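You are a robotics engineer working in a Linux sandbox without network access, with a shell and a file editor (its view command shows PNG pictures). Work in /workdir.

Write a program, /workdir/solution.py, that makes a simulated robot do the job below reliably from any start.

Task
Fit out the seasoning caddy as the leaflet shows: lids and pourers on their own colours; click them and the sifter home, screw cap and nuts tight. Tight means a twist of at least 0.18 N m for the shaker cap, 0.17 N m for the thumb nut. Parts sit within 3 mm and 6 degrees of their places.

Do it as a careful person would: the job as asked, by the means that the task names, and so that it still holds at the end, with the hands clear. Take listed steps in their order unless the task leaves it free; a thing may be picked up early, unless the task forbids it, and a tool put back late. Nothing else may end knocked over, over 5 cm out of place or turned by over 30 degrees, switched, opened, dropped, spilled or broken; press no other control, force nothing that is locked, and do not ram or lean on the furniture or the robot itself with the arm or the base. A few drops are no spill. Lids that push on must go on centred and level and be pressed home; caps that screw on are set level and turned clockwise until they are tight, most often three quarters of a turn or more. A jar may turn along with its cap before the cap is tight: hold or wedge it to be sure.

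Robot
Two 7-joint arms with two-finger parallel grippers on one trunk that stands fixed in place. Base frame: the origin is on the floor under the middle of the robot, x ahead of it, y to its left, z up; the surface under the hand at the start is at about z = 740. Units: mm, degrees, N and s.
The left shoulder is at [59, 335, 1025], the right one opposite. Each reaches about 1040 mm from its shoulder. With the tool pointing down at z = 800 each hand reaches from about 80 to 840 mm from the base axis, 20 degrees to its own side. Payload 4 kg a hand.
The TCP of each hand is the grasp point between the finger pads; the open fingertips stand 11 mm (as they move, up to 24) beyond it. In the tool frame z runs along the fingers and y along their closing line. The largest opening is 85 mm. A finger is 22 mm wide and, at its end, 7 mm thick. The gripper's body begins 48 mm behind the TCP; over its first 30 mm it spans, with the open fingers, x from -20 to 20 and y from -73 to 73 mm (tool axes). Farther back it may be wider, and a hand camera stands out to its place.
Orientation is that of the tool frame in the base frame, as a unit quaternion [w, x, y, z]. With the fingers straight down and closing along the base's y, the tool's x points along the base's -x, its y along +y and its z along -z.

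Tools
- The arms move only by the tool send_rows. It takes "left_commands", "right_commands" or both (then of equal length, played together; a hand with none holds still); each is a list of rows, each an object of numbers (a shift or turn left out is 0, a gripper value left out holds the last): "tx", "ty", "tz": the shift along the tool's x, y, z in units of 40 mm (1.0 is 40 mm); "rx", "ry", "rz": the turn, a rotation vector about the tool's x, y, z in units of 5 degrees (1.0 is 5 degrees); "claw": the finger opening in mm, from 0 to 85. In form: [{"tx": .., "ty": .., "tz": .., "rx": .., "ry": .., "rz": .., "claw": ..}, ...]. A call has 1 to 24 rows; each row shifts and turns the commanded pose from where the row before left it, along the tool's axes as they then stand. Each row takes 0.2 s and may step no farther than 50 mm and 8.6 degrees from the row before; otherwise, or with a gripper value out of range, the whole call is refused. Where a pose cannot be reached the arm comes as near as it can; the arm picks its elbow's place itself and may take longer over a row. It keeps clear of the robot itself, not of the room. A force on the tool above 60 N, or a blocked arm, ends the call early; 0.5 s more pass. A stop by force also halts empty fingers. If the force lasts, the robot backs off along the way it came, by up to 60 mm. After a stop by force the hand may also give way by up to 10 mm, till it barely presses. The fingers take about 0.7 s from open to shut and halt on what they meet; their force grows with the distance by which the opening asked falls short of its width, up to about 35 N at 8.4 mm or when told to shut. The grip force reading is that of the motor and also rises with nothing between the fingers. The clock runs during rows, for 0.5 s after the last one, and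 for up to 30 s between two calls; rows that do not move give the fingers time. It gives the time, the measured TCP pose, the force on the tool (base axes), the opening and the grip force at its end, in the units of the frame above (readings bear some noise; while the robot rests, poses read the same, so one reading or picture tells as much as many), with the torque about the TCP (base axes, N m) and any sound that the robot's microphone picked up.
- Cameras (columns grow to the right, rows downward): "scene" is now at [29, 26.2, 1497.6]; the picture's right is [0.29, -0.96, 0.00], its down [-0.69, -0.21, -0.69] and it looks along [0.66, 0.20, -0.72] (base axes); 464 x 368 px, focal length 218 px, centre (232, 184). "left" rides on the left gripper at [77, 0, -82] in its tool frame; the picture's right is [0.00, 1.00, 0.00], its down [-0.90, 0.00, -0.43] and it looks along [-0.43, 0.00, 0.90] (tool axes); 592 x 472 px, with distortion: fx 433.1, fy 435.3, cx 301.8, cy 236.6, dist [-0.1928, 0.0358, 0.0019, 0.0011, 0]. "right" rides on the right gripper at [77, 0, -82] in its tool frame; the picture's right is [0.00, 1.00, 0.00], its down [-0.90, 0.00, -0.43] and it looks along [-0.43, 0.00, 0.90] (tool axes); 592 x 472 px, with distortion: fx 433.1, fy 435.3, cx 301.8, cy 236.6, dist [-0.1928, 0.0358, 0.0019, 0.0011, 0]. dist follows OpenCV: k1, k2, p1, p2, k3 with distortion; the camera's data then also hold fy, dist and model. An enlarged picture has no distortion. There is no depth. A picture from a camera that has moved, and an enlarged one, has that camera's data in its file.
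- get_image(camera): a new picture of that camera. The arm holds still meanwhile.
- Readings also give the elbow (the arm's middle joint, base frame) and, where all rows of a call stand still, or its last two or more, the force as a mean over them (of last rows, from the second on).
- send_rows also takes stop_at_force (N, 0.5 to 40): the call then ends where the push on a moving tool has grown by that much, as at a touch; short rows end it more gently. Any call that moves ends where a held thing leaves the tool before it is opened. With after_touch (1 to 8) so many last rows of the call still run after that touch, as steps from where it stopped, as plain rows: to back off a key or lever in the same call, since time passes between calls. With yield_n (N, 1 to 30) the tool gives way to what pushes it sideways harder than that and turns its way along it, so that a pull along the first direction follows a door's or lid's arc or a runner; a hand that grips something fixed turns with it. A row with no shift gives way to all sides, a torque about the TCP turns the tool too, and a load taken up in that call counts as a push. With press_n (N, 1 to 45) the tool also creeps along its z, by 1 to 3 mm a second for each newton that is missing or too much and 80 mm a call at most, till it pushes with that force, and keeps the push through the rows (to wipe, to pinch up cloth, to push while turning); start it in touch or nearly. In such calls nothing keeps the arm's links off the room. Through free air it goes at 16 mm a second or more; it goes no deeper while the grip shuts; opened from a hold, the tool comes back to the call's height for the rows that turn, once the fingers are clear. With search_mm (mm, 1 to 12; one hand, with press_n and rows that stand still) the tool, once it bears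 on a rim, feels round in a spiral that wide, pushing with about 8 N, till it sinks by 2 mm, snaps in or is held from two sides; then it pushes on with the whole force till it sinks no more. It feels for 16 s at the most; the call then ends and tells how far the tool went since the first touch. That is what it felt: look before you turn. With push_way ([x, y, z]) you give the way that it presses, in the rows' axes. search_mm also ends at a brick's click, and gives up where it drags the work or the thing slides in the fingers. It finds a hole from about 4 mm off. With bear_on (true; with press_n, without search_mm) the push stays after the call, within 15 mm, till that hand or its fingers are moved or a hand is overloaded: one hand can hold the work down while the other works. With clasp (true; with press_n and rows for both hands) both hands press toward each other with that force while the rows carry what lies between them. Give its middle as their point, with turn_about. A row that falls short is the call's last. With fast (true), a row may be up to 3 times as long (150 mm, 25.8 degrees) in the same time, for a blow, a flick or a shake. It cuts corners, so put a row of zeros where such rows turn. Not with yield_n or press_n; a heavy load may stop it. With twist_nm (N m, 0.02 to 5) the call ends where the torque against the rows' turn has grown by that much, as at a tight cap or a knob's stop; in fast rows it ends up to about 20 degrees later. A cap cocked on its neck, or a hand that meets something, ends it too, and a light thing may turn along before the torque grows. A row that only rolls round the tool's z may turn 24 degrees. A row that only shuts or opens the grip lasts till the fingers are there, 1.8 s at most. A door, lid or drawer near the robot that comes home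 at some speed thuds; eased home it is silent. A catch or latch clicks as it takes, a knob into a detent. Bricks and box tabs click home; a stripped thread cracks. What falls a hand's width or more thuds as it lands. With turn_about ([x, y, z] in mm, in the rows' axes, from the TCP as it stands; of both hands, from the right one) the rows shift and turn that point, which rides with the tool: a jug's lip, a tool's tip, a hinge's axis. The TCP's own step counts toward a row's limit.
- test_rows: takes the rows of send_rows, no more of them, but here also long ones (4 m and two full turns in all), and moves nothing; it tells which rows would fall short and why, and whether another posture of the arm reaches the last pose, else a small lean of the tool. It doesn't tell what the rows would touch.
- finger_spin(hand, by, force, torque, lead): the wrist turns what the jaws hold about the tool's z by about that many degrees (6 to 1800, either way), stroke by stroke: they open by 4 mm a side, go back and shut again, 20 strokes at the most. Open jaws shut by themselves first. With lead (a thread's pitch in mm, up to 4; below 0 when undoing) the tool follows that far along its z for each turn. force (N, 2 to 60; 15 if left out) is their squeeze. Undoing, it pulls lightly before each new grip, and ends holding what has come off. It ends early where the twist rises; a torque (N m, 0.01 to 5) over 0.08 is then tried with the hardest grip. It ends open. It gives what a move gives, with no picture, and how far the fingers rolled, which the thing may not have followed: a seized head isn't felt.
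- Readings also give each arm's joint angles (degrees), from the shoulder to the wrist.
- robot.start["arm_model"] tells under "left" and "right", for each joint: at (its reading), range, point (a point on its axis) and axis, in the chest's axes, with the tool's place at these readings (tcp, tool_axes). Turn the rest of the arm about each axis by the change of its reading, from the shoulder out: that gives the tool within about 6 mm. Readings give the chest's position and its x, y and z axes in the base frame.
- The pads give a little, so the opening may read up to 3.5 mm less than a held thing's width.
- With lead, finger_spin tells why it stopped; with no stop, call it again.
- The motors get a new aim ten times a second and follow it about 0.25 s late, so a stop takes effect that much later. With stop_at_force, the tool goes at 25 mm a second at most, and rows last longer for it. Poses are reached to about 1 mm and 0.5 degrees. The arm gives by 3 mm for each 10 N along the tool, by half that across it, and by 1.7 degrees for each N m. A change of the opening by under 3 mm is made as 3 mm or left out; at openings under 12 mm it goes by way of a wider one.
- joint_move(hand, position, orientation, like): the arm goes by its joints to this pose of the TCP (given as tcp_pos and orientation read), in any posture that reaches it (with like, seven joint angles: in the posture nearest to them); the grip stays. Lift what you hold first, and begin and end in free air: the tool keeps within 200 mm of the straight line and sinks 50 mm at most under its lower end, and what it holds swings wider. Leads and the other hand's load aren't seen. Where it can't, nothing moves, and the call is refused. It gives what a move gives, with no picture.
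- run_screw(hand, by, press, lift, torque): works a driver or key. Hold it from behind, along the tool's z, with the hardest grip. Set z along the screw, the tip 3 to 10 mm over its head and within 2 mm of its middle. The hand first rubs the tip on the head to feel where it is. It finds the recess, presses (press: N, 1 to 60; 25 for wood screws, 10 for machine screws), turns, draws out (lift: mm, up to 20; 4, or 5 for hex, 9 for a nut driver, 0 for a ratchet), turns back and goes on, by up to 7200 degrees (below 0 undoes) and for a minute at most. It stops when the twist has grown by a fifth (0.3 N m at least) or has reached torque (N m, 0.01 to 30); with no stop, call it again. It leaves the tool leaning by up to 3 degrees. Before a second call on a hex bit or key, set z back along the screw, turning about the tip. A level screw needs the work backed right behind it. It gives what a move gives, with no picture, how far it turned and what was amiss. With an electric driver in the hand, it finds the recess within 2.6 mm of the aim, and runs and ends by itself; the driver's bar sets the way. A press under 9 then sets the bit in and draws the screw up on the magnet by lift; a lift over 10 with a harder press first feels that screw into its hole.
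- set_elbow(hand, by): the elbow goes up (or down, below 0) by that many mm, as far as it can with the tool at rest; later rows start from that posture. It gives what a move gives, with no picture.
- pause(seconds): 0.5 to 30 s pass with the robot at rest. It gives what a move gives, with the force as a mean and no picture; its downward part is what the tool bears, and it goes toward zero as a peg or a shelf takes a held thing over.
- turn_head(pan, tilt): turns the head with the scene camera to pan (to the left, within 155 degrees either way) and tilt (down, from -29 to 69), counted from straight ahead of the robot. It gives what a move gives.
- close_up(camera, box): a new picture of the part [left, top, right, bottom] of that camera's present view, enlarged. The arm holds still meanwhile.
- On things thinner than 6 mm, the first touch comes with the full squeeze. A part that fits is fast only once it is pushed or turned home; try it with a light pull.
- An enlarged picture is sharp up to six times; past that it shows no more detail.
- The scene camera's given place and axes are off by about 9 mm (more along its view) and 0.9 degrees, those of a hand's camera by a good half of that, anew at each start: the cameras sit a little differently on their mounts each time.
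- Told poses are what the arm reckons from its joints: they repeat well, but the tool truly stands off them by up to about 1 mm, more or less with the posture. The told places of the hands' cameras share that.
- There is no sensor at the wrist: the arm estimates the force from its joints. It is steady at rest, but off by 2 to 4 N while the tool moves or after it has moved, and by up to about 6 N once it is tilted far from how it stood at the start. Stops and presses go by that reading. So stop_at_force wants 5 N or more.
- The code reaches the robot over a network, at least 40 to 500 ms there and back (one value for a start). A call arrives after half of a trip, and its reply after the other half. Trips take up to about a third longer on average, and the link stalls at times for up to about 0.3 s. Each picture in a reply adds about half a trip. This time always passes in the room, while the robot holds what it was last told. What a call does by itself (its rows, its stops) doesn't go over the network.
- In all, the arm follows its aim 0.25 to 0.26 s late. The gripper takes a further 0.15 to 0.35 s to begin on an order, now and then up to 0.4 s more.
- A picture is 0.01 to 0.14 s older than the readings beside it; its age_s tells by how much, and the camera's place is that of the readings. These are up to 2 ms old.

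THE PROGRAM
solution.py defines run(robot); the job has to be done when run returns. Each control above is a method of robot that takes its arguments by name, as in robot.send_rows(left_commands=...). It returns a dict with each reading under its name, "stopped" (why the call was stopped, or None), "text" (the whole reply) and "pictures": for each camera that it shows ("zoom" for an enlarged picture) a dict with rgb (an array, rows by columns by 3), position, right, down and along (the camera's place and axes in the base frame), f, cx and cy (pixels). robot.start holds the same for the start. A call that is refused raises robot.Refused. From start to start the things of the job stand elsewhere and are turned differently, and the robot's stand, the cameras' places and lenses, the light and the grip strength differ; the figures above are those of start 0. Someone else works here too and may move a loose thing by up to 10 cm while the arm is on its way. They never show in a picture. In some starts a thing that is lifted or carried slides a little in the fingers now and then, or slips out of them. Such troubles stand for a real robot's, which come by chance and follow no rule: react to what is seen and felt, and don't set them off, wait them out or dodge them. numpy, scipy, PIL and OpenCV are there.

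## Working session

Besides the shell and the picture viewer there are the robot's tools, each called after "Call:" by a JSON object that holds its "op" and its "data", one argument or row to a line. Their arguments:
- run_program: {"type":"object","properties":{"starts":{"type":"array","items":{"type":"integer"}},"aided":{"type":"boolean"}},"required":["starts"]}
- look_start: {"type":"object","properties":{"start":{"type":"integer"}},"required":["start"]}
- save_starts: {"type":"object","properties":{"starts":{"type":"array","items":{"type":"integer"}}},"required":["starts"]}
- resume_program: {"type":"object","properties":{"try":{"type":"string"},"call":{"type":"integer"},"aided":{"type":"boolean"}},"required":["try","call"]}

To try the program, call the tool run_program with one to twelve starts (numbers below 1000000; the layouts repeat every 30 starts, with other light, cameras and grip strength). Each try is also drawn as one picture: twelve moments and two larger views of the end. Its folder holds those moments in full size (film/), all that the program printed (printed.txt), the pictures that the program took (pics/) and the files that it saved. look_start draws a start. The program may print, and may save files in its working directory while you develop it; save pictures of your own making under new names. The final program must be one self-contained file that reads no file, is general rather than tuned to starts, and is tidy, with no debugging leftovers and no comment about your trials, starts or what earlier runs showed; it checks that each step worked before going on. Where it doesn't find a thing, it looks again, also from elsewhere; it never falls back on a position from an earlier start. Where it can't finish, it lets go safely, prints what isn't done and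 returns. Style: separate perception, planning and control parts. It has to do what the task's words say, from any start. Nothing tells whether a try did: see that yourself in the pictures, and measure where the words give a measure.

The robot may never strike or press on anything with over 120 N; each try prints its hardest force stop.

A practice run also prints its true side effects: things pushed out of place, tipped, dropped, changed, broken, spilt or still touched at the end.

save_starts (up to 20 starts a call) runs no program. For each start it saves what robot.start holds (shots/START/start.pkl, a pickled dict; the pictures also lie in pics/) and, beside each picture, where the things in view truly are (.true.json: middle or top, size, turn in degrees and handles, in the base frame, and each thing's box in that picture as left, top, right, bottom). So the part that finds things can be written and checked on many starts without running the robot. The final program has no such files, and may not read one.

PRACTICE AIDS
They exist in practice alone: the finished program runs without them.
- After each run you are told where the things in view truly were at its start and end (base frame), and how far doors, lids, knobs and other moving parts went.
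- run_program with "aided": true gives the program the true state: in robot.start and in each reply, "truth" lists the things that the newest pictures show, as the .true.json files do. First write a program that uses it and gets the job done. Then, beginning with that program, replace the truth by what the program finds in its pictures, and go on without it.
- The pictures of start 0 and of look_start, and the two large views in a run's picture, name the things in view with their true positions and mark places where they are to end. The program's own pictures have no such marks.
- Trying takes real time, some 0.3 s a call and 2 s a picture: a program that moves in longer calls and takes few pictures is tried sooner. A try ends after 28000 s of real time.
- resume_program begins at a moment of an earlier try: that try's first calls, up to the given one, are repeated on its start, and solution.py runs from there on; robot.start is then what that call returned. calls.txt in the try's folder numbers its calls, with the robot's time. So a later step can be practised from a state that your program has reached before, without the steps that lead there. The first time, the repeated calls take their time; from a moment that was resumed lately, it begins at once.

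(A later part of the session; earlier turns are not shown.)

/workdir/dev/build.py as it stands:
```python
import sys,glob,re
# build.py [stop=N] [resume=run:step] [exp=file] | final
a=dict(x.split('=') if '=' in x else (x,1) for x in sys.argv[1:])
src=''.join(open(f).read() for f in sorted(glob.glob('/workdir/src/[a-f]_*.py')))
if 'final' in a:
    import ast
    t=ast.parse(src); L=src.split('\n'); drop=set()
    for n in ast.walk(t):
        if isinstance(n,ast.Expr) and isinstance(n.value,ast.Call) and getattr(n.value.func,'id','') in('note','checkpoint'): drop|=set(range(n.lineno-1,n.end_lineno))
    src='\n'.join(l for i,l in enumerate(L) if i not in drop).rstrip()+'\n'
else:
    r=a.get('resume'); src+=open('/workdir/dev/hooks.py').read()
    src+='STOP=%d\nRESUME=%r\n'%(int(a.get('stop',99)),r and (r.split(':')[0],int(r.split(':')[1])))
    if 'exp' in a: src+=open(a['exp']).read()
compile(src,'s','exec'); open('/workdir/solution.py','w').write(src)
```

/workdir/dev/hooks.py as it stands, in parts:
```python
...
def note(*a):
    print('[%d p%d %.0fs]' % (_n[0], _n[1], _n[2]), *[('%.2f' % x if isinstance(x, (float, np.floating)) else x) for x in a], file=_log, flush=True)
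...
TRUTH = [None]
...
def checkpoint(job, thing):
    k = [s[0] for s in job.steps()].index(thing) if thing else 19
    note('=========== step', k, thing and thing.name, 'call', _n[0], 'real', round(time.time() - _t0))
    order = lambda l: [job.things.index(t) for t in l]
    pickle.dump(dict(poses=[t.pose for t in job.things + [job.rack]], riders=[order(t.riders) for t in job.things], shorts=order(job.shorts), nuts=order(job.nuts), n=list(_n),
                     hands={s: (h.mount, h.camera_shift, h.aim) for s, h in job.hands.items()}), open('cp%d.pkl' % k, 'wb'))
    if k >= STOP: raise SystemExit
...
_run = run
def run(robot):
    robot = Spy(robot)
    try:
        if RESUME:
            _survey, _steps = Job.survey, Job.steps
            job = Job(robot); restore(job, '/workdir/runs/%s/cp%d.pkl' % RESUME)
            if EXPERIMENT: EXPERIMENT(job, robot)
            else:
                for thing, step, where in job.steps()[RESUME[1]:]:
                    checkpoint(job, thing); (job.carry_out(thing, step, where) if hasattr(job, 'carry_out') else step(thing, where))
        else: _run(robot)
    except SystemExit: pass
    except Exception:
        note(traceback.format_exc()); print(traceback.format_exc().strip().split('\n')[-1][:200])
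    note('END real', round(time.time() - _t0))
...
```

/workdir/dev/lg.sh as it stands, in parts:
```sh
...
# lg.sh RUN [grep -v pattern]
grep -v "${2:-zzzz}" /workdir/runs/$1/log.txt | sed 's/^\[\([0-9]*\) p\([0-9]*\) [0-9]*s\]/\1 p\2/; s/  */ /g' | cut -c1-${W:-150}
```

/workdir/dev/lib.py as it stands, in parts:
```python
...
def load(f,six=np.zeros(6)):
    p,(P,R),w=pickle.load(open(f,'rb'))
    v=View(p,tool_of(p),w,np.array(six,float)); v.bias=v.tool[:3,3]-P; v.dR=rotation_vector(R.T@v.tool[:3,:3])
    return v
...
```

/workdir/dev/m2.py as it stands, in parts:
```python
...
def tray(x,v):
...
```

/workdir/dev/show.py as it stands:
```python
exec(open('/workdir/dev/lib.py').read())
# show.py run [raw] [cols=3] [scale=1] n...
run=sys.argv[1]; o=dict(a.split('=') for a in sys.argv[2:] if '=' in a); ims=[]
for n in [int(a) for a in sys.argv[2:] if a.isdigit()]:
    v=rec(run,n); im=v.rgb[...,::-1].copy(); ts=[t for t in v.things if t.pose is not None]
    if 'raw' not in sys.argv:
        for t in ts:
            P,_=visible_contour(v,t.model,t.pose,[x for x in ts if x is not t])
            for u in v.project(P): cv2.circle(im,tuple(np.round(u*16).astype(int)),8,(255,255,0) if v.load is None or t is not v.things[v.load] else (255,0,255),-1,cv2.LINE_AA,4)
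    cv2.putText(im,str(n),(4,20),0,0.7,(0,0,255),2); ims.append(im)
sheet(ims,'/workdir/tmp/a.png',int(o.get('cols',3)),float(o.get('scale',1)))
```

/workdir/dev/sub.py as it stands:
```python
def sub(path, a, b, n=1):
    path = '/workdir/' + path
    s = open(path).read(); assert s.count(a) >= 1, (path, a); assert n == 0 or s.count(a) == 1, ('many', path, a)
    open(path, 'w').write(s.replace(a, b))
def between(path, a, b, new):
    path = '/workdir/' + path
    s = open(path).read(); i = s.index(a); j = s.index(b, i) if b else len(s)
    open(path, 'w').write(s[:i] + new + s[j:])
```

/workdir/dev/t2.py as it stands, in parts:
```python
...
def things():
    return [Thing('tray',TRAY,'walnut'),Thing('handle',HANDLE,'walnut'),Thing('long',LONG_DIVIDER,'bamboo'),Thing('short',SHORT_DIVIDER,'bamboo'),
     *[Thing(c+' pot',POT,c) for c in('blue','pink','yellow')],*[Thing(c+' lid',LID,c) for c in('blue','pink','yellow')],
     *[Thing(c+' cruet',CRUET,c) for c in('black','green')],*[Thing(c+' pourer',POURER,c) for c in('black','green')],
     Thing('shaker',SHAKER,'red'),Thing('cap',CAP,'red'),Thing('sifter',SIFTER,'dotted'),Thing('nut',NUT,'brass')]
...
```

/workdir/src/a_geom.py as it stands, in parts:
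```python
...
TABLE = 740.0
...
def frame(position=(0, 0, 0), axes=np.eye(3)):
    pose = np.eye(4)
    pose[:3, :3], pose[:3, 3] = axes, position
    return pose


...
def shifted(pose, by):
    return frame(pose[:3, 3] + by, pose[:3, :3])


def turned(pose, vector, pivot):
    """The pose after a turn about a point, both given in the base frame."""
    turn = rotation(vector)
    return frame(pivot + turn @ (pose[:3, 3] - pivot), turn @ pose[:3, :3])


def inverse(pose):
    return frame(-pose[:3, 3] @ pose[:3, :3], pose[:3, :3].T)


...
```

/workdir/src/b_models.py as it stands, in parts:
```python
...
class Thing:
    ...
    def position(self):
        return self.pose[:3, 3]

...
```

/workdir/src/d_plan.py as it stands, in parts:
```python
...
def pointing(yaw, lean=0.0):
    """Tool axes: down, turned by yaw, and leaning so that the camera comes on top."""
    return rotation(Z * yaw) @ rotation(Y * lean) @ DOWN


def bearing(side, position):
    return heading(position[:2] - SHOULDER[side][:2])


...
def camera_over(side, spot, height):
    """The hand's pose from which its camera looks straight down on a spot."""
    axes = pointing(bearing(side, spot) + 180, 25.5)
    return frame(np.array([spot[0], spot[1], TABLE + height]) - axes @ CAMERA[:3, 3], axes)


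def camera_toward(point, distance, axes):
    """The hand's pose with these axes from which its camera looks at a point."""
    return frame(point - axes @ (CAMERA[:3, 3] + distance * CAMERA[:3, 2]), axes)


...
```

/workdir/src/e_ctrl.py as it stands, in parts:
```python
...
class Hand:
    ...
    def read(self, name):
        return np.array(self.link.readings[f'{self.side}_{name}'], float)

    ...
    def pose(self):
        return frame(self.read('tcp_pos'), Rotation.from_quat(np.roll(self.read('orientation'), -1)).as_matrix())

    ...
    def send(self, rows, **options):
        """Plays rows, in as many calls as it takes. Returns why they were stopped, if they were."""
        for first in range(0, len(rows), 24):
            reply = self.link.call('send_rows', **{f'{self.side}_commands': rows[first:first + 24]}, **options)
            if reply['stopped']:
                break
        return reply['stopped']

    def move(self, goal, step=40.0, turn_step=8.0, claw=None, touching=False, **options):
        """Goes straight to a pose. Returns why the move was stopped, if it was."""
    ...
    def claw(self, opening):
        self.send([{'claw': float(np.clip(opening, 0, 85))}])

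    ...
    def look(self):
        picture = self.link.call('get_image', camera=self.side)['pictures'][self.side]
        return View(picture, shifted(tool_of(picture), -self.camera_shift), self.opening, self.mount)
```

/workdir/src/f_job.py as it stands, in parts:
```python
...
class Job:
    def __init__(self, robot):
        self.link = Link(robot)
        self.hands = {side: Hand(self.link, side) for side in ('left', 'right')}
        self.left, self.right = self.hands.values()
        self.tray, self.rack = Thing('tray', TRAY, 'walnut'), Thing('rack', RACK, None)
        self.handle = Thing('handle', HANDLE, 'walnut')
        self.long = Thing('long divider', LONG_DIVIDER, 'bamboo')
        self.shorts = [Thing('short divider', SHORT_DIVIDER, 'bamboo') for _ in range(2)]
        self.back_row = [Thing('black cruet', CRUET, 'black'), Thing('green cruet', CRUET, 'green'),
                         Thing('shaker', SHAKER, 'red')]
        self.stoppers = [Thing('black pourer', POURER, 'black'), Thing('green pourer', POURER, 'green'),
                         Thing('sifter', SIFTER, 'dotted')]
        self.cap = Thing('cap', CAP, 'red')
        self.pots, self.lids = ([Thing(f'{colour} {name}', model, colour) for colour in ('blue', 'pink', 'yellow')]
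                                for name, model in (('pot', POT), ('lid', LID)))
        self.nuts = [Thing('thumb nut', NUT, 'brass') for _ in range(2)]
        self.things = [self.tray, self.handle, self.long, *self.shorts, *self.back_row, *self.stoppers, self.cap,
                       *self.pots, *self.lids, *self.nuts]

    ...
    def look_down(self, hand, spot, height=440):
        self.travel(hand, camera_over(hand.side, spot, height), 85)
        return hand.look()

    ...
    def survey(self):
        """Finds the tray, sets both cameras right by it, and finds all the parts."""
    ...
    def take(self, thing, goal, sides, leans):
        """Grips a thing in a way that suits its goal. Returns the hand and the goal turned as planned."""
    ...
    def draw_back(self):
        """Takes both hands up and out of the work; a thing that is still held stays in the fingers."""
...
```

```bash
cd /workdir; python3 dev/show.py 023_start5 raw cols=3 scale=0.8 22 25 26 && cp tmp/a.png tmp/b.png; python3 dev/show.py 023_start4 raw cols=3 scale=0.8 42 45 46; python3 -c "
import cv2,numpy as np
cv2.imwrite('tmp/a.png',np.vstack([cv2.imread('tmp/b.png'),cv2.imread('tmp/a.png')]))"; grep -v "in hand" runs/023_start5/log.txt | awk '{n=substr($1,2)+0; if (n>=76 && n<=100) print}' | sed 's/^\[\([0-9]*\) p\([0-9]*\) \([0-9]*s\)\]/\1 p\2/; s/  */ /g' | cut -c1-110
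```

```text
76 p26 refresh short divider [2.53 1.15 0. ] -0.13 0.44
79 p26 grip 5.90 27.6
80 p27 refresh short divider [1.17 0.61 0. ] -0.11 0.76
80 p27 held [-22.45 0.37 51.1 ] seen [-1.1 -0.03 0.22] [ 0.01 -0.92 0. ]
84 p28 slide [ 0.15 0.01 -0.29] [-0. 0.42 0. ]
84 p28 refresh tray [-1.13 -1.69 0. ] 0.07 0.79
87 p29 slide [ 0.43 -0.02 0.57] [0.05 0.99 0. ]
87 p29 miss [-0.89 -0.04 -1.01] [ 0.18 1.13 -0.14]
90 p30 slide [-0.22 -0.02 0.34] [ 0.03 -0.56 0. ]
90 p30 miss [-0.41 -0.32 -0.52] [-0.27 0.33 -0.07]
91 p30 lower -2 46 [-1.87 -0.03 46. ] [1.9 1.2 0.7] [-0.19 0.35 -0.09]
92 p30 lower -2 27 [-1.8 0.18 25.8 ] [ 1.6 1.9 -0.2] [-0.37 0.32 -0.07]
93 p30 lower 1.70 27 [ 1.66 -0.12 26.32] [ 1.4 1.3 -1.7] [-0.02 -0.14 -0.04]
94 p30 lower 1.70 23 [ 2.06 -0.06 22.62] [-0.2 0.8 -0.4] [-0.29 0.2 0. ]
95 p30 <send_rows> stopped in row 12 (left hand): the force on the tool changed by as much as was asked; the c
95 p30 lower 1.20 -0.50 [ 1.08 -0.23 6.12] [0.1 1.7 0.2] [-0.39 0.08 -0.02]
100 p31 refresh tray [-2.93 0.7 0. ] 0.23 0.81
100 p31 =========== step 2 short divider call 100 real 254
100 p31 plan short divider left [629.91 525.19 792.44] 165.99 [ 0. -0. 0.]
```

View /workdir/tmp/a.png

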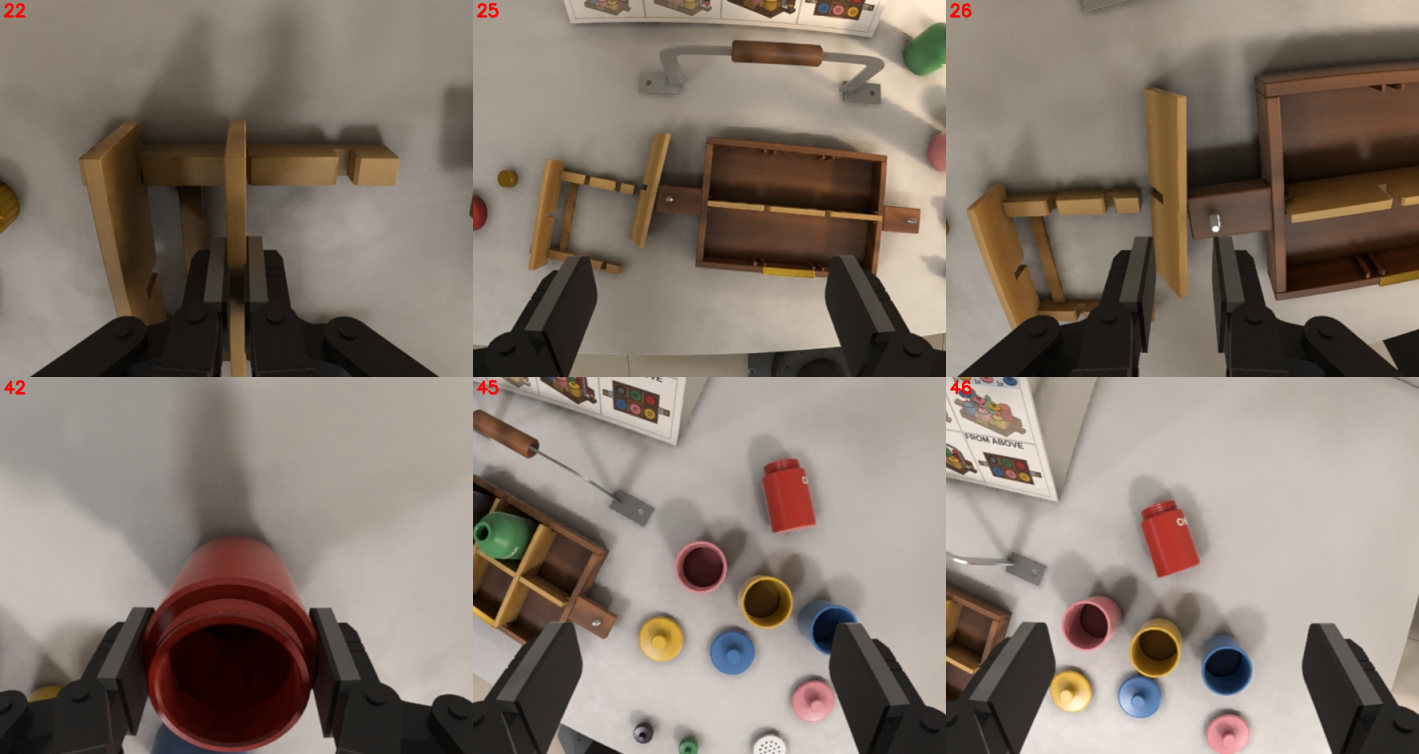

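```bash
cd /workdir; ls runs/023_start0/film | head -5; ls runs/023_start0/pics | head -4; grep -v "in hand" runs/023_start6/log.txt | awk '{n=substr($1,2)+0; if ((n>=106 && n<=122) || n>=335) print}' | sed 's/^\[\([0-9]*\) p\([0-9]*\) \([0-9]*s\)\]/\1 p\2/; s/  */ /g' | cut -c1-130; tail -22 runs/023_start6/log.txt | grep -E "line|Trouble" | cut -c1-120
```

```text
00_0s.png
01_38s.png
02_100s.png
03_145s.png
04_204s.png
000_left.json
000_left.png
000_right.json
000_right.png
106 p31 refresh tray [1.53 0.17 0. ] 0.27 0.75
106 p31 =========== step 3 black cruet call 106 real 299
106 p31 plan black cruet left [ 760.21 -125.52 808.18] 150.00 [-15. -25.98 0. ]
108 p32 found black cruet 0.51 [ 761.84 -126.42 740. ] 0.00
112 p32 grip 53.60 35.5
113 p33 refresh black cruet [-0.83 0.04 0. ] 0.00 0.56
113 p33 held [-31.72 -0.09 59.89] seen [-1.08 0.1 -1.22] [-0.09 -1.08 -0. ]
116 p33 <send_rows> None | left hand out of reach, approached as far as the arm can: row 16 (row 16: joint 6 at its end (1 is at t
117 p33 <send_rows> None | left hand out of reach, approached as far as the arm can: row 1 (row 1: joint 6 at its end (1 is at the
117 p33 TROUBLE the left hand fell short of its goal
118 p33 <send_rows> None | left hand out of reach, approached as far as the arm can: row 3 (row 3: joint 6 at its end (1 is at the
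120 p34 refresh tray [0.18 0.17 0. ] 0.01 0.77
122 p35 slide [-0.4 0.03 0.02] [-0.01 -0.1 0. ]
122 p35 refresh tray [ 0.01 -0.15 0. ] 0.02 0.84
337 p70 found blue pot 0.73 [ 767.39 -220.22 740. ] 0.00
340 p70 grip 56.10 35.6
341 p71 refresh blue pot [ 0.72 -0.16 0. ] 0.00 0.58
341 p71 held [-24.6 0.26 62.62] seen [ 0.64 0.2 -0.79] [-0.1 0.05 0. ]
346 p72 slide [0.07 0.07 0.17] [-0.02 0.16 -0. ]
346 p72 refresh tray [ 3.77 -0.64 0. ] 1.40 0.43
349 p73 slide [0.34 0.08 0.04] [-0.01 0.28 -0. ]
349 p73 miss [ 0.06 -0.05 0.59] [-0.13 -0.24 0.18]
350 p73 <send_rows> stopped in row 7 (right hand): the force on the tool changed by as much as was asked; the commanded pose now l
350 p73 down [ 5.11 1. 39.64] [ 0. -2.4 -2.2]
350 p73 TROUBLE the blue pot did not go down
352 p73 <send_rows> None | left hand out of reach, approached as far as the arm can: row 8 (row 8: the arm would meet the other ar
353 p73 <send_rows> None | left hand out of reach, approached as far as the arm can: row 1 (row 1: the arm would meet the other ar
353 p73 Traceback (most recent call last):
353 p73 END real 982
  File "solution.py", line 1465, in run
  File "solution.py", line 1440, in carry_out
  File "solution.py", line 1096, in check_tray
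  File "solution.py", line 997, in travel
  File "solution.py", line 1003, in fly
  File "solution.py", line 918, in go
    raise Trouble(f'the {self.side} hand fell short of its goal')
<run_path>.Trouble: the left hand fell short of its goal
```

```bash
cd /workdir; for s in 0 2 5 6; do echo == $s; grep -E "placed" runs/023_start$s/log.txt | sed 's/.*placed//' | tr '\n' ' '; echo; grep -E " twist|released" runs/023_start$s/log.txt | sed 's/^\[[0-9]* p[0-9]* [0-9]*s\]//; s/ twist//' | tr '\n' ';' | cut -c1-900; echo; grep -E " nut \[" runs/023_start$s/log.txt | sed 's/.*nut \[//; s/\].*//' | awk '{printf "%s ", $3}'; echo; grep holes runs/023_start$s/log.txt | cut -c1-100; done
```

```text
== 0
 [-0.42 -0.46 -0.  ]  [-1.38 -0.22 -0.  ]  [-0.41 -0.43  0.  ]  [5.7  0.39 0.  ]  [-0.65  0.86  0.  ]  [-0.18 -0.27  0.  ] 
 5 0.08; 10 0.04; 15 0.19; 20 0.22; 25 0.43; released 0.01; nut 6 0.43; nut 6 -0.03; nut 9 -0.07; nut 12 0.02; nut 15 0.24; nut 18 0.27;

0. 43.65 42.92 42.44 41.71 41.27 39.86 39.83 39.39 39.07 38.46 38.9 0. 43.23 43.06 42.86 42.67 42.06 40.59 40.11 40.01 39.24 38.57 38.81 
[521 p116 839s] holes [ 0.7   0.6  25.43] [ 0.74  0.04 20.49]
== 2
 [-0.01  0.04  0.  ]  [-0.82 -0.99  0.  ]  [-0.84 -0.1   0.  ]  [ 0.03 -0.21  0.  ]  [-0.14 -0.23 -0.  ]  [ 0.11 -0.34 -0.  ] 
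 5 -0.17; 10 -0.11; 15 0.12; 20 -0.03; 25 0.32; 30 0.09; 35 0.31; 40 0.69; released -0.27; nut 6 0.10; nut 9 0.19; nut 12 0.56; nut 6 0.42;

0. 42.87 42.56 41.98 41.31 41.25 40.83 40.15 39.05 38.55 38.41 0. 42.9 42.35 41.45 41.03 40.77 39.82 39.33 38.13 37.8 37.25 37.7 
[507 p111 890s] holes [ 1.05 -0.17 24.48] [ 1.1  -1.37 19.24]
== 5
 [-0.34  1.04  0.  ]  [ 0.17  0.44 -0.  ]  [-1.04  1.14  0.  ]  [ 0.64 -1.18  0.  ]  [ 0.02  0.46 -0.  ]  [-0.53  0.69  0.  ] 
 5 0.21; 10 0.30; 15 0.34; 20 0.37; 25 0.36; 30 0.66; released -0.08; nut 6 0.08; nut 9 -0.04; nut 12 0.19; nut 15 0.18; nut 18 0.37; nut 6 0.26;

0. 0. 43.15 42.58 41.98 41.72 40.85 40.53 40.33 39.68 38.22 37.91 38.19 0. 42.63 42.38 41.89 40.8 41.23 40.28 39.71 39.17 38.84 38.76 
[572 p129 819s] holes [-1.45 -2.23 22.82] [-1.43  0.94 22.48]
== 6
 [-0.52  0.45  0.  ]  [0.27 0.58 0.  ]  [-0.18  0.13  0.  ] 
 5 0.00; 10 0.01; 15 0.12; 20 0.30; 25 0.28; 30 0.43; released 0.25;
```

```bash
cd /workdir; cat > solution.py <<'E'
import numpy as np
np.set_printoptions(suppress=True,precision=3,linewidth=200)
def run(robot):
    f=open('log.txt','w')
    def st(name,fn,n=12):
        r=[fn() for _ in range(n)]
        print(name,np.std([x['left_force'] for x in r],0),np.std([x['left_moment'] for x in r],0),np.mean([x['left_moment'] for x in r],0),file=f)
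        return r[-1]
    st('pause .5',lambda:robot.pause(seconds=0.5))
    r=st('pause 3',lambda:robot.pause(seconds=3))
    print(r['text'],file=f)
    st('rows1',lambda:robot.send_rows(left_commands=[{}]))
    st('rows10',lambda:robot.send_rows(left_commands=[{}]*10))
    r=robot.test_rows(left_commands=[{'tx':-3},{'tx':-10},{'rz':10}])
    print(r.keys(),r['text'],r['stopped'],file=f)
    r=robot.test_rows(left_commands=[{'tx':-1},{'rz':10}])
    print(r['text'],file=f)
    for s in ('left','right'):
        print(robot.start['arm_model'][s],file=f)
E
```

```text
(no output)
```

Call:
{"op": "run_program", "data": {
  "starts": [1]
}}

```text
start 1: the program ran to its end; ended at 97 s after 50 calls; force stops 0; side effects: none; picture: runs/024_start1/film.png
truly, at the start (base frame, mm): caddy tray middle [605.0, 224.0, 764.0], turned -87.0 degrees; long divider middle [609.0, 454.0, 767.0], turned 6.0 degrees; short divider middle [605.0, 496.0, 767.0], turned 6.0 degrees; short divider middle [600.0, 538.0, 767.0], turned 6.0 degrees; salt pot middle [671.0, -210.0, 772.0], turned -89.0 degrees; sugar pot middle [677.0, -32.0, 772.0], turned -86.0 degrees; pepper pot middle [689.0, -115.0, 772.0], turned -81.0 degrees; soy cruet middle [789.0, -134.0, 785.0], turned -116.0 degrees; vinegar cruet middle [767.0, -37.0, 785.0], turned -86.0 degrees; chilli shaker middle [773.0, -253.0, 780.0], turned -84.0 degrees; carrying handle middle [793.0, 184.0, 801.0], turned -84.0 degrees; pot lid middle [607.0, -109.0, 753.0], turned -85.0 degrees; pot lid middle [588.0, -223.0, 753.0], turned -90.0 degrees; pot lid middle [589.0, -11.0, 753.0], turned -105.0 degrees; pourer middle [448.0, 60.0, 755.0], turned -99.0 degrees; pourer middle [523.0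, 0.0, 755.0], turned -71.0 degrees
truly, at the end (base frame, mm): caddy tray middle [605.0, 224.0, 764.0], turned -87.0 degrees; long divider middle [609.0, 454.0, 767.0], turned 6.0 degrees; short divider middle [605.0, 496.0, 767.0], turned 6.0 degrees; short divider middle [600.0, 538.0, 767.0], turned 6.0 degrees; salt pot middle [671.0, -210.0, 772.0], turned -89.0 degrees; sugar pot middle [677.0, -32.0, 772.0], turned -86.0 degrees; pepper pot middle [689.0, -115.0, 772.0], turned -81.0 degrees; soy cruet middle [789.0, -134.0, 785.0], turned -116.0 degrees; vinegar cruet middle [767.0, -37.0, 785.0], turned -86.0 degrees; chilli shaker middle [773.0, -253.0, 780.0], turned -84.0 degrees; carrying handle middle [793.0, 184.0, 801.0], turned -84.0 degrees; pot lid middle [607.0, -109.0, 753.0], turned -85.0 degrees; pot lid middle [588.0, -223.0, 753.0], turned -90.0 degrees; pot lid middle [589.0, -11.0, 753.0], turned -105.0 degrees; pourer middle [448.0, 60.0, 755.0], turned -99.0 degrees; pourer middle [523.0, 0.0, 755.0], turned -71.0 degrees
```

```bash
cd /workdir; cut -c1-1500 runs/024_start1/log.txt | grep -v "^right_\|^chest\|^head"
```

```text
pause .5 [0.041 0.047 0.049] [0.009 0.005 0.006] [ 0.002 -0.023 -0.042]
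pause 3 [0.041 0.041 0.069] [0.009 0.007 0.006] [ 0.013 -0.032 -0.028]
t: 56.0
left_tcp_pos: [444.5, 115.0, 1084.0]
left_orientation: [-0.001, -0.001, 1.0, 0.0]
left_force: [-0.2, 0.0, 0.2]
left_mean force: [-0.24, -0.01, 0.21]
left_moment: [0.0, -0.04, -0.03]
left_opening: 85.0
left_grip_force: 0.0
left_joint angles: [11.9, 19.7, -25.2, 77.5, 8.2, 84.7, 143.4]
left_elbow: [196.9, 307.1, 1421.8]
rows1 [0.049 0.037 0.043] [0.006 0.006 0.004] [ 0.003 -0.035 -0.022]
rows10 [0.049 0.076 0.049] [0.01  0.01  0.006] [ 0.011 -0.025 -0.016]
dict_keys(['stopped', 'text', 'left hand would fall short', 'pictures']) left hand would fall short: row 2, 3 (row 2: joint 4, 6 at its end (1 is at the shoulder); short by 300.0 mm and 1.0 degrees; no clear posture reaches the last pose from here) None
every row is in reach
{'at': [11.88, 19.69, -25.2, 77.45, 8.22, 84.69, 143.4], 'range': [[-175.0, 175.0], [-126.0, 126.0], [-175.0, 175.0], [2.0, 145.0], [-175.0, 175.0], [-117.0, 117.0], [-175.0, 175.0]], 'point': [[60.0, 330.0, -128.4], [61.1, 335.3, 0.0], [131.8, 326.9, 198.1], [197.5, 307.2, 397.1], [360.5, 178.5, 378.6], [445.1, 115.5, 368.7], [444.8, 115.3, 201.3]], 'axis': [[0.0, 0.0, -1.0], [0.2059, 0.9786, 0.0], [0.3298, -0.0694, 0.9415], [0.5785, 0.8029, -0.1435], [0.7998, -0.593, -0.0931], [0.5955, 0.8034, -0.0011], [-0.0012, -0.0005, -1.0]], 'slides': [False, False, False, False, False, False, False], 'tcp': [444.7, 115.2, 59.2], 'tool_axes': [[-1.0, -0.0009, 0.0012], [-0.0009, 1.0, -0.0005], [-0.0012, -0.0005, -1.0]]}
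{'at': [-8.92, 17.92, -44.49, 87.14, 12.68, 80.06, 143.59], 'range': [[-175.0, 175.0], [-126.0, 126.0], [-175.0, 175.0], [2.0, 145.0], [-175.0, 175.0], [-117.0, 117.0], [-175.0, 175.0]], 'point': [[60.0, -330.0, -128.4], [59.2, -335.3, 0.0], [122.1, -351.6, 200.2], [182.6, -356.5, 401.7], [344.4, -229.6, 367.3], [428.4, -167.6, 349.1], [428.5, -167.5, 181.7]], 'axis': [[0.0, 0.0, 1.0], [0.155, 0.9879, 0.0], [-0.3039, 0.0477, -0.9515], [-0.5482, 0.8081, 0.2156], [-0.7934, -0.584, 0.1717], [-0.5929, 0.8053, -0.0006], [-0.0011, -0.0001, 1.0]], 'slides': [False, False, False, False, False, False, False], 'tcp': [428.6, -167.5, 39.6], 'tool_axes': [[-1.0, 0.0008, -0.0011], [0.0008, 1.0, 0.0001], [0.0011, 0.0001, -1.0]]}
```

```bash
cd /workdir; python3 - <<'E'
import json
print(sorted({t['name'] for s in (0,1,2) for c in ('left','right','scene') for t in json.load(open(f'shots/{s}/pics/000_{c}.true.json'))['things']}))
E
cat > dev/x5.py <<'E'
NAMES={'long divider':'long divider','short divider':'short divider','black cruet':'soy','green cruet':'vinegar','shaker':'chilli shaker','black pourer':'pourer','green pourer':'pourer','sifter':'sifter','cap':'cap','blue pot':'salt pot','pink pot':'sugar pot','yellow pot':'pepper pot','blue lid':'lid','pink lid':'lid','yellow lid':'lid','handle':'handle','thumb nut':'nut'}
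def true_thing(job,thing,gone):
    t=TRUTH[0]; t=t.get('things',t) if isinstance(t,dict) else t
    c=[x for x in t if NAMES[thing.name] in x['name']]
    others=[o.position[:2] for o in job.things if o is not thing and o.model is thing.model and o.pose is not None]+[g[1] for g in gone if g[0] is thing.model]
    c=[x for x in c if all(np.linalg.norm(np.array(x['centre'][:2])-o)>6 for o in others)]
    return c[0] if c else None
def EXPERIMENT(job,robot):
    rng=np.random.default_rng(int(job.tray.position[0]*100)); gone=[]; data=[]
    order=[job.stoppers[0],job.stoppers[1],job.stoppers[2],job.nuts[0],job.nuts[1],job.cap,*job.lids,job.pots[1],job.back_row[1],job.back_row[0],job.shorts[1],job.shorts[0],job.long,job.handle]
    for thing in order:
        if thing.is_fitted: continue
        try:
            start=thing.position.copy()
            hand,_=job.take(thing,shifted(thing.pose,Z*0),['left','right'],range(0,45,5) if isinstance(thing.model,Lathe) else (0,10,20) if thing is job.handle else (0,))
            k=rng.uniform(0,1.1) if isinstance(thing.model,Lathe) else rng.uniform(0,.7)
            spot=start+k*(job.tray.position-start)+rng.uniform(-25,25,3); spot[0]=max(spot[0],500); spot[2]=TABLE+(125 if k>.3 else 80)+(20 if thing is job.handle else 0)
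            at=turned(frame(spot,thing.pose[:3,:3]),rng.uniform(-1,1,3)*(0,0,20),spot)@inverse(hand.grip)
            at=turned(at,at[:3,1]*rng.uniform(10,30)*(1 if isinstance(thing.model,Lathe) else .1),spot)
            hand.move(shifted(hand.aim,Z*100)); hand.move(at,30)
            hand.send([{'claw':85}]); hand.load=None; thing.pose=None; robot.pause(seconds=1.5)
            job.look_down(hand,spot); n0=_n[1]; x=true_thing(job,thing,gone); note('DROP',thing.name,spot,x and {k:v for k,v in x.items() if k not in('box','name')})
            if x is None: continue
            c=np.array(x['centre']); gone.append((thing.model,c[:2])); b=bearing(hand.side,c)+180
            for yaw,lean in ((0,25.5),(-65,55),(65,55)):
                hand.move(camera_toward(c,300,pointing(b+yaw,lean)),45); hand.look()
            hand.move(camera_over(hand.side,c,440),45)
            data.append((job.things.index(thing),n0,x)); pickle.dump(data,open('drops.pkl','wb'))
        except Trouble as e:
            note('skip',thing.name,e); job.draw_back()
            for h in job.hands.values():
                if h.load: h.claw(85); h.load.pose=None; h.load=None
E
python3 dev/build.py resume=023_start2:0 exp=dev/x5.py; grep "step [036] " runs/023_start2/log.txt runs/023_start7/log.txt
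```

```text
['caddy tray', 'carrying handle', 'chilli shaker', 'long divider', 'pepper pot', 'pot lid', 'pourer', 'salt pot', 'short divider', 'soy cruet', 'sugar pot', 'vinegar cruet']
runs/023_start2/log.txt:[33 p15 67s] =========== step 0 long divider call 33 real 103
runs/023_start2/log.txt:[103 p30 195s] =========== step 3 black cruet call 103 real 296
runs/023_start2/log.txt:[163 p45 302s] =========== step 6 black pourer call 163 real 491
runs/023_start7/log.txt:[33 p15 57s] =========== step 0 long divider call 33 real 95
runs/023_start7/log.txt:[106 p31 169s] =========== step 3 black cruet call 106 real 273
runs/023_start7/log.txt:[169 p47 257s] =========== step 6 black pourer call 169 real 442
```

```bash
cd /workdir; python3 - <<'E'
exec(open('dev/sub.py').read())
sub('dev/x5.py',"            if x is None: continue\n","            if x is None: x=dict(centre=[spot[0],spot[1],750],none=1)\n")
E
python3 dev/build.py resume=023_start2:0 exp=dev/x5.py
```

```text
(no output)
```

Call:
{"op": "resume_program", "data": {
  "try": "023_start2",
  "call": 33,
  "aided": true
}}

```text
start 2: the program ran to its end; ended at 712 s after 353 calls; force stops 0; side effects: none; picture: runs/025_start2/film.png
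truly, at the start (base frame, mm): caddy tray middle [613.0, 217.0, 764.0], turned -87.0 degrees; long divider middle [578.0, 445.0, 767.0], turned 8.0 degrees; short divider middle [573.0, 487.0, 767.0], turned 8.0 degrees; short divider middle [567.0, 529.0, 767.0], turned 8.0 degrees; salt pot middle [667.0, -221.0, 772.0], turned -90.0 degrees; sugar pot middle [710.0, -2.0, 772.0], turned -108.0 degrees; pepper pot middle [674.0, -100.0, 772.0], turned -111.0 degrees; soy cruet middle [772.0, -123.0, 785.0], turned -87.0 degrees; vinegar cruet middle [813.0, -43.0, 785.0], turned -111.0 degrees; chilli shaker middle [770.0, -236.0, 780.0], turned -109.0 degrees; carrying handle middle [781.0, 190.0, 801.0], turned -92.0 degrees; pot lid middle [582.0, -114.0, 753.0], turned -96.0 degrees; pot lid middle [571.0, -227.0, 753.0], turned -91.0 degrees; pot lid middle [623.0, -5.0, 753.0], turned -100.0 degrees; pourer middle [532.0, -11.0, 755.0], turned -65.0 degrees; pourer middle [472.0, -62.0, 755.0], turned -52.0 degrees
truly, at the end (base frame, mm): caddy tray middle [613.0, 218.0, 764.0], turned -87.0 degrees; long divider middle [579.0, 443.0, 767.0], turned 8.0 degrees; short divider middle [573.0, 485.0, 767.0], turned 8.0 degrees; short divider middle [630.0, 455.0, 791.0], turned -47.0 degrees; salt pot middle [667.0, -221.0, 772.0], turned -90.0 degrees; sugar pot middle [728.0, -67.0, 767.0], turned 64.0 degrees; pepper pot middle [672.0, -103.0, 772.0], turned -111.0 degrees; soy cruet middle [697.0, 69.0, 767.0], turned 50.0 degrees; vinegar cruet middle [654.0, 144.0, 789.0], turned -149.0 degrees; chilli shaker middle [770.0, -236.0, 780.0], turned -109.0 degrees; carrying handle middle [786.0, 190.0, 801.0], turned -92.0 degrees; pot lid middle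 [581.0, -47.0, 753.0], turned -117.0 degrees; pot lid middle [591.0, 97.0, 787.0], turned -90.0 degrees; pot lid middle [520.0, -33.0, 753.0], turned -82.0 degrees; sifter middle [517.0, -99.0, 746.0], turned -96.0 degrees; shaker cap middle [760.0, 602.0, 751.0], turned -85.0 degrees
```

```bash
cd /workdir; grep -E "DROP|skip|END|Trace" runs/025_start2/log.txt | sed "s/'size'[^]]*\], //" | cut -c1-190; python3 - <<'E'
import pickle,subprocess
d=pickle.load(open('/workdir/runs/025_start2/drops.pkl','rb'))
subprocess.run(['python3','dev/show.py','025_start2','raw','cols=4','scale=0.66',*[str(n+1) for _,n,_ in d]])
E
```

```text
[47 p18 94s] DROP black pourer [599.52 233.81 865.  ] {'centre': [651.0, 226.0, 761.0], 'yaw': 155.0, 'tilt': 54, 'foot_top_z': [740.0, 781.0]}
[67 p24 131s] DROP green pourer [613.86 176.34 865.  ] {'centre': [632.0, 160.0, 759.0], 'yaw': -134.0, 'tilt': 90, 'foot_top_z': [741.0, 777.0]}
[87 p30 169s] DROP sifter [503.76 -79.39 820.  ] None
[108 p36 210s] DROP thumb nut [707.17 441.1  820.  ] None
[128 p42 250s] DROP thumb nut [589.11 336.73 865.  ] None
[149 p48 287s] DROP cap [722.72 565.01 820.  ] None
[169 p54 327s] DROP blue lid [577.75 -41.43 820.  ] {'centre': [578.0, -41.0, 753.0], 'yaw': -111.0, 'tilt': 0, 'foot_top_z': [740.0, 765.0]}
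[190 p60 369s] DROP pink lid [589.98  95.88 865.  ] {'centre': [592.0, 96.0, 787.0], 'yaw': -89.0, 'tilt': 0, 'foot_top_z': [774.0, 799.0]}
[211 p66 411s] DROP yellow lid [602.54  50.4  820.  ] {'centre': [581.0, -47.0, 753.0], 'yaw': -117.0, 'tilt': 0, 'foot_top_z': [740.0, 765.0]}
[232 p72 448s] DROP pink pot [656.33  64.41 865.  ] {'centre': [724.0, -62.0, 768.0], 'yaw': 66.0, 'tilt': 90, 'foot_top_z': [730.0, 805.0]}
[262 p80 504s] DROP green cruet [659.9  192.82 865.  ] {'centre': [654.0, 144.0, 789.0], 'yaw': -149.0, 'tilt': 63, 'foot_top_z': [734.0, 843.0]}
[282 p86 543s] DROP black cruet [710.9  -17.48 820.  ] {'centre': [697.0, 69.0, 767.0], 'yaw': 50.0, 'tilt': 90, 'foot_top_z': [730.0, 804.0]}
[303 p92 583s] DROP short divider [586.97 444.23 820.  ] {'centre': [629.0, 454.0, 791.0], 'yaw': -47.0, 'tilt': 90, 'foot_top_z': [788.0, 794.0]}
[335 p100 634s] skip short divider the short divider could not be gripped
[376 p110 694s] skip long divider the long divider could not be gripped
[384 p112 708s] skip handle the left hand was stopped: stopped in row 3 (left hand): the held thing left the tool; the commanded pose is now the measured one
[386 p112 712s] END real 850
```

View /workdir/tmp/a.png

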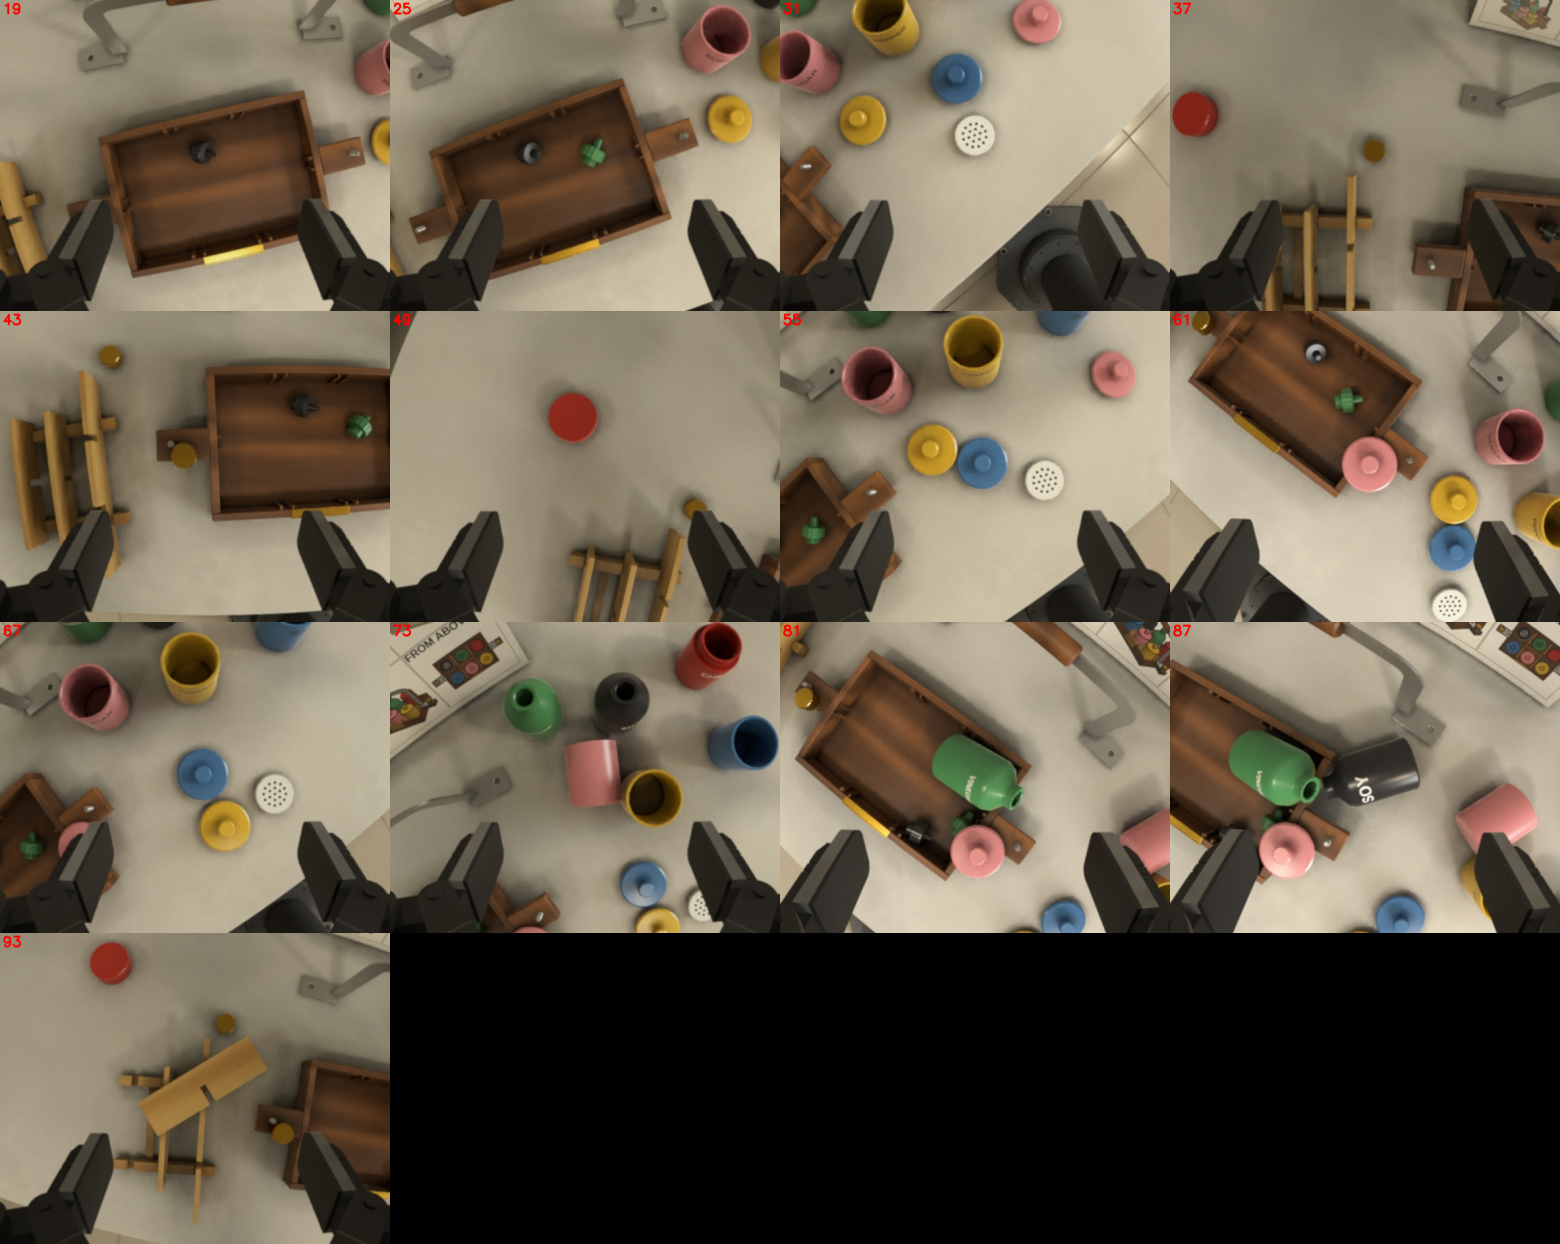

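```bash
cd /workdir; python3 - <<'E'
exec(open('dev/sub.py').read())
sub('dev/hooks.py',"        else: _run(robot)\n","        elif EXPERIMENT:\n            job = Job(robot); job.survey(); checkpoint(job, job.long); EXPERIMENT(job, robot)\n        else: _run(robot)\n")
s=open('dev/x5.py').read()
s=s.replace("order=[job.stoppers[0],job.stoppers[1],job.stoppers[2],job.nuts[0],job.nuts[1],job.cap,*job.lids,job.pots[1],job.back_row[1],job.back_row[0],job.shorts[1],job.shorts[0],job.long,job.handle]","order=[job.long,job.handle,job.shorts[1],job.back_row[2],job.stoppers[0]]")
s=s.replace("k=rng.uniform(0,1.1) if isinstance(thing.model,Lathe) else rng.uniform(0,.7)","k=rng.uniform(0,.3) if isinstance(thing.model,Lathe) else rng.uniform(.3,.9) if thing is job.long else rng.uniform(0,.3) if thing is job.handle else -rng.uniform(.2,.4)")
s=s.replace("at=turned(at,at[:3,1]*rng.uniform(10,30)*(1 if isinstance(thing.model,Lathe) else .1),spot)","at=turned(at,at[:3,1]*rng.uniform(20,35) if isinstance(thing.model,Lathe) else at[:3,0]*rng.choice([-1,1])*12,spot)")
open('dev/x6.py','w').write(s)
s=open('dev/x5.py').read()
s=s.replace("order=[job.stoppers[0],job.stoppers[1],job.stoppers[2],job.nuts[0],job.nuts[1],job.cap,*job.lids,job.pots[1],job.back_row[1],job.back_row[0],job.shorts[1],job.shorts[0],job.long,job.handle]","order=[job.stoppers[0],job.stoppers[1],job.stoppers[2],job.nuts[0],job.cap,*job.lids,job.pots[1],job.nuts[1]]")
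s=s.replace("k=rng.uniform(0,1.1)","k=rng.uniform(.7,1.1) if thing not in (job.nuts[1],job.lids[2],job.cap) else 0.1").replace("TABLE+(125 if k>.3 else 80)","TABLE+(135 if k>.3 else 110)").replace("rng.uniform(10,30)*","(rng.uniform(10,30) if k>.3 else 100)*")
open('dev/x7.py','w').write(s)
E
python3 dev/build.py exp=dev/x6.py
```

```text
(no output)
```

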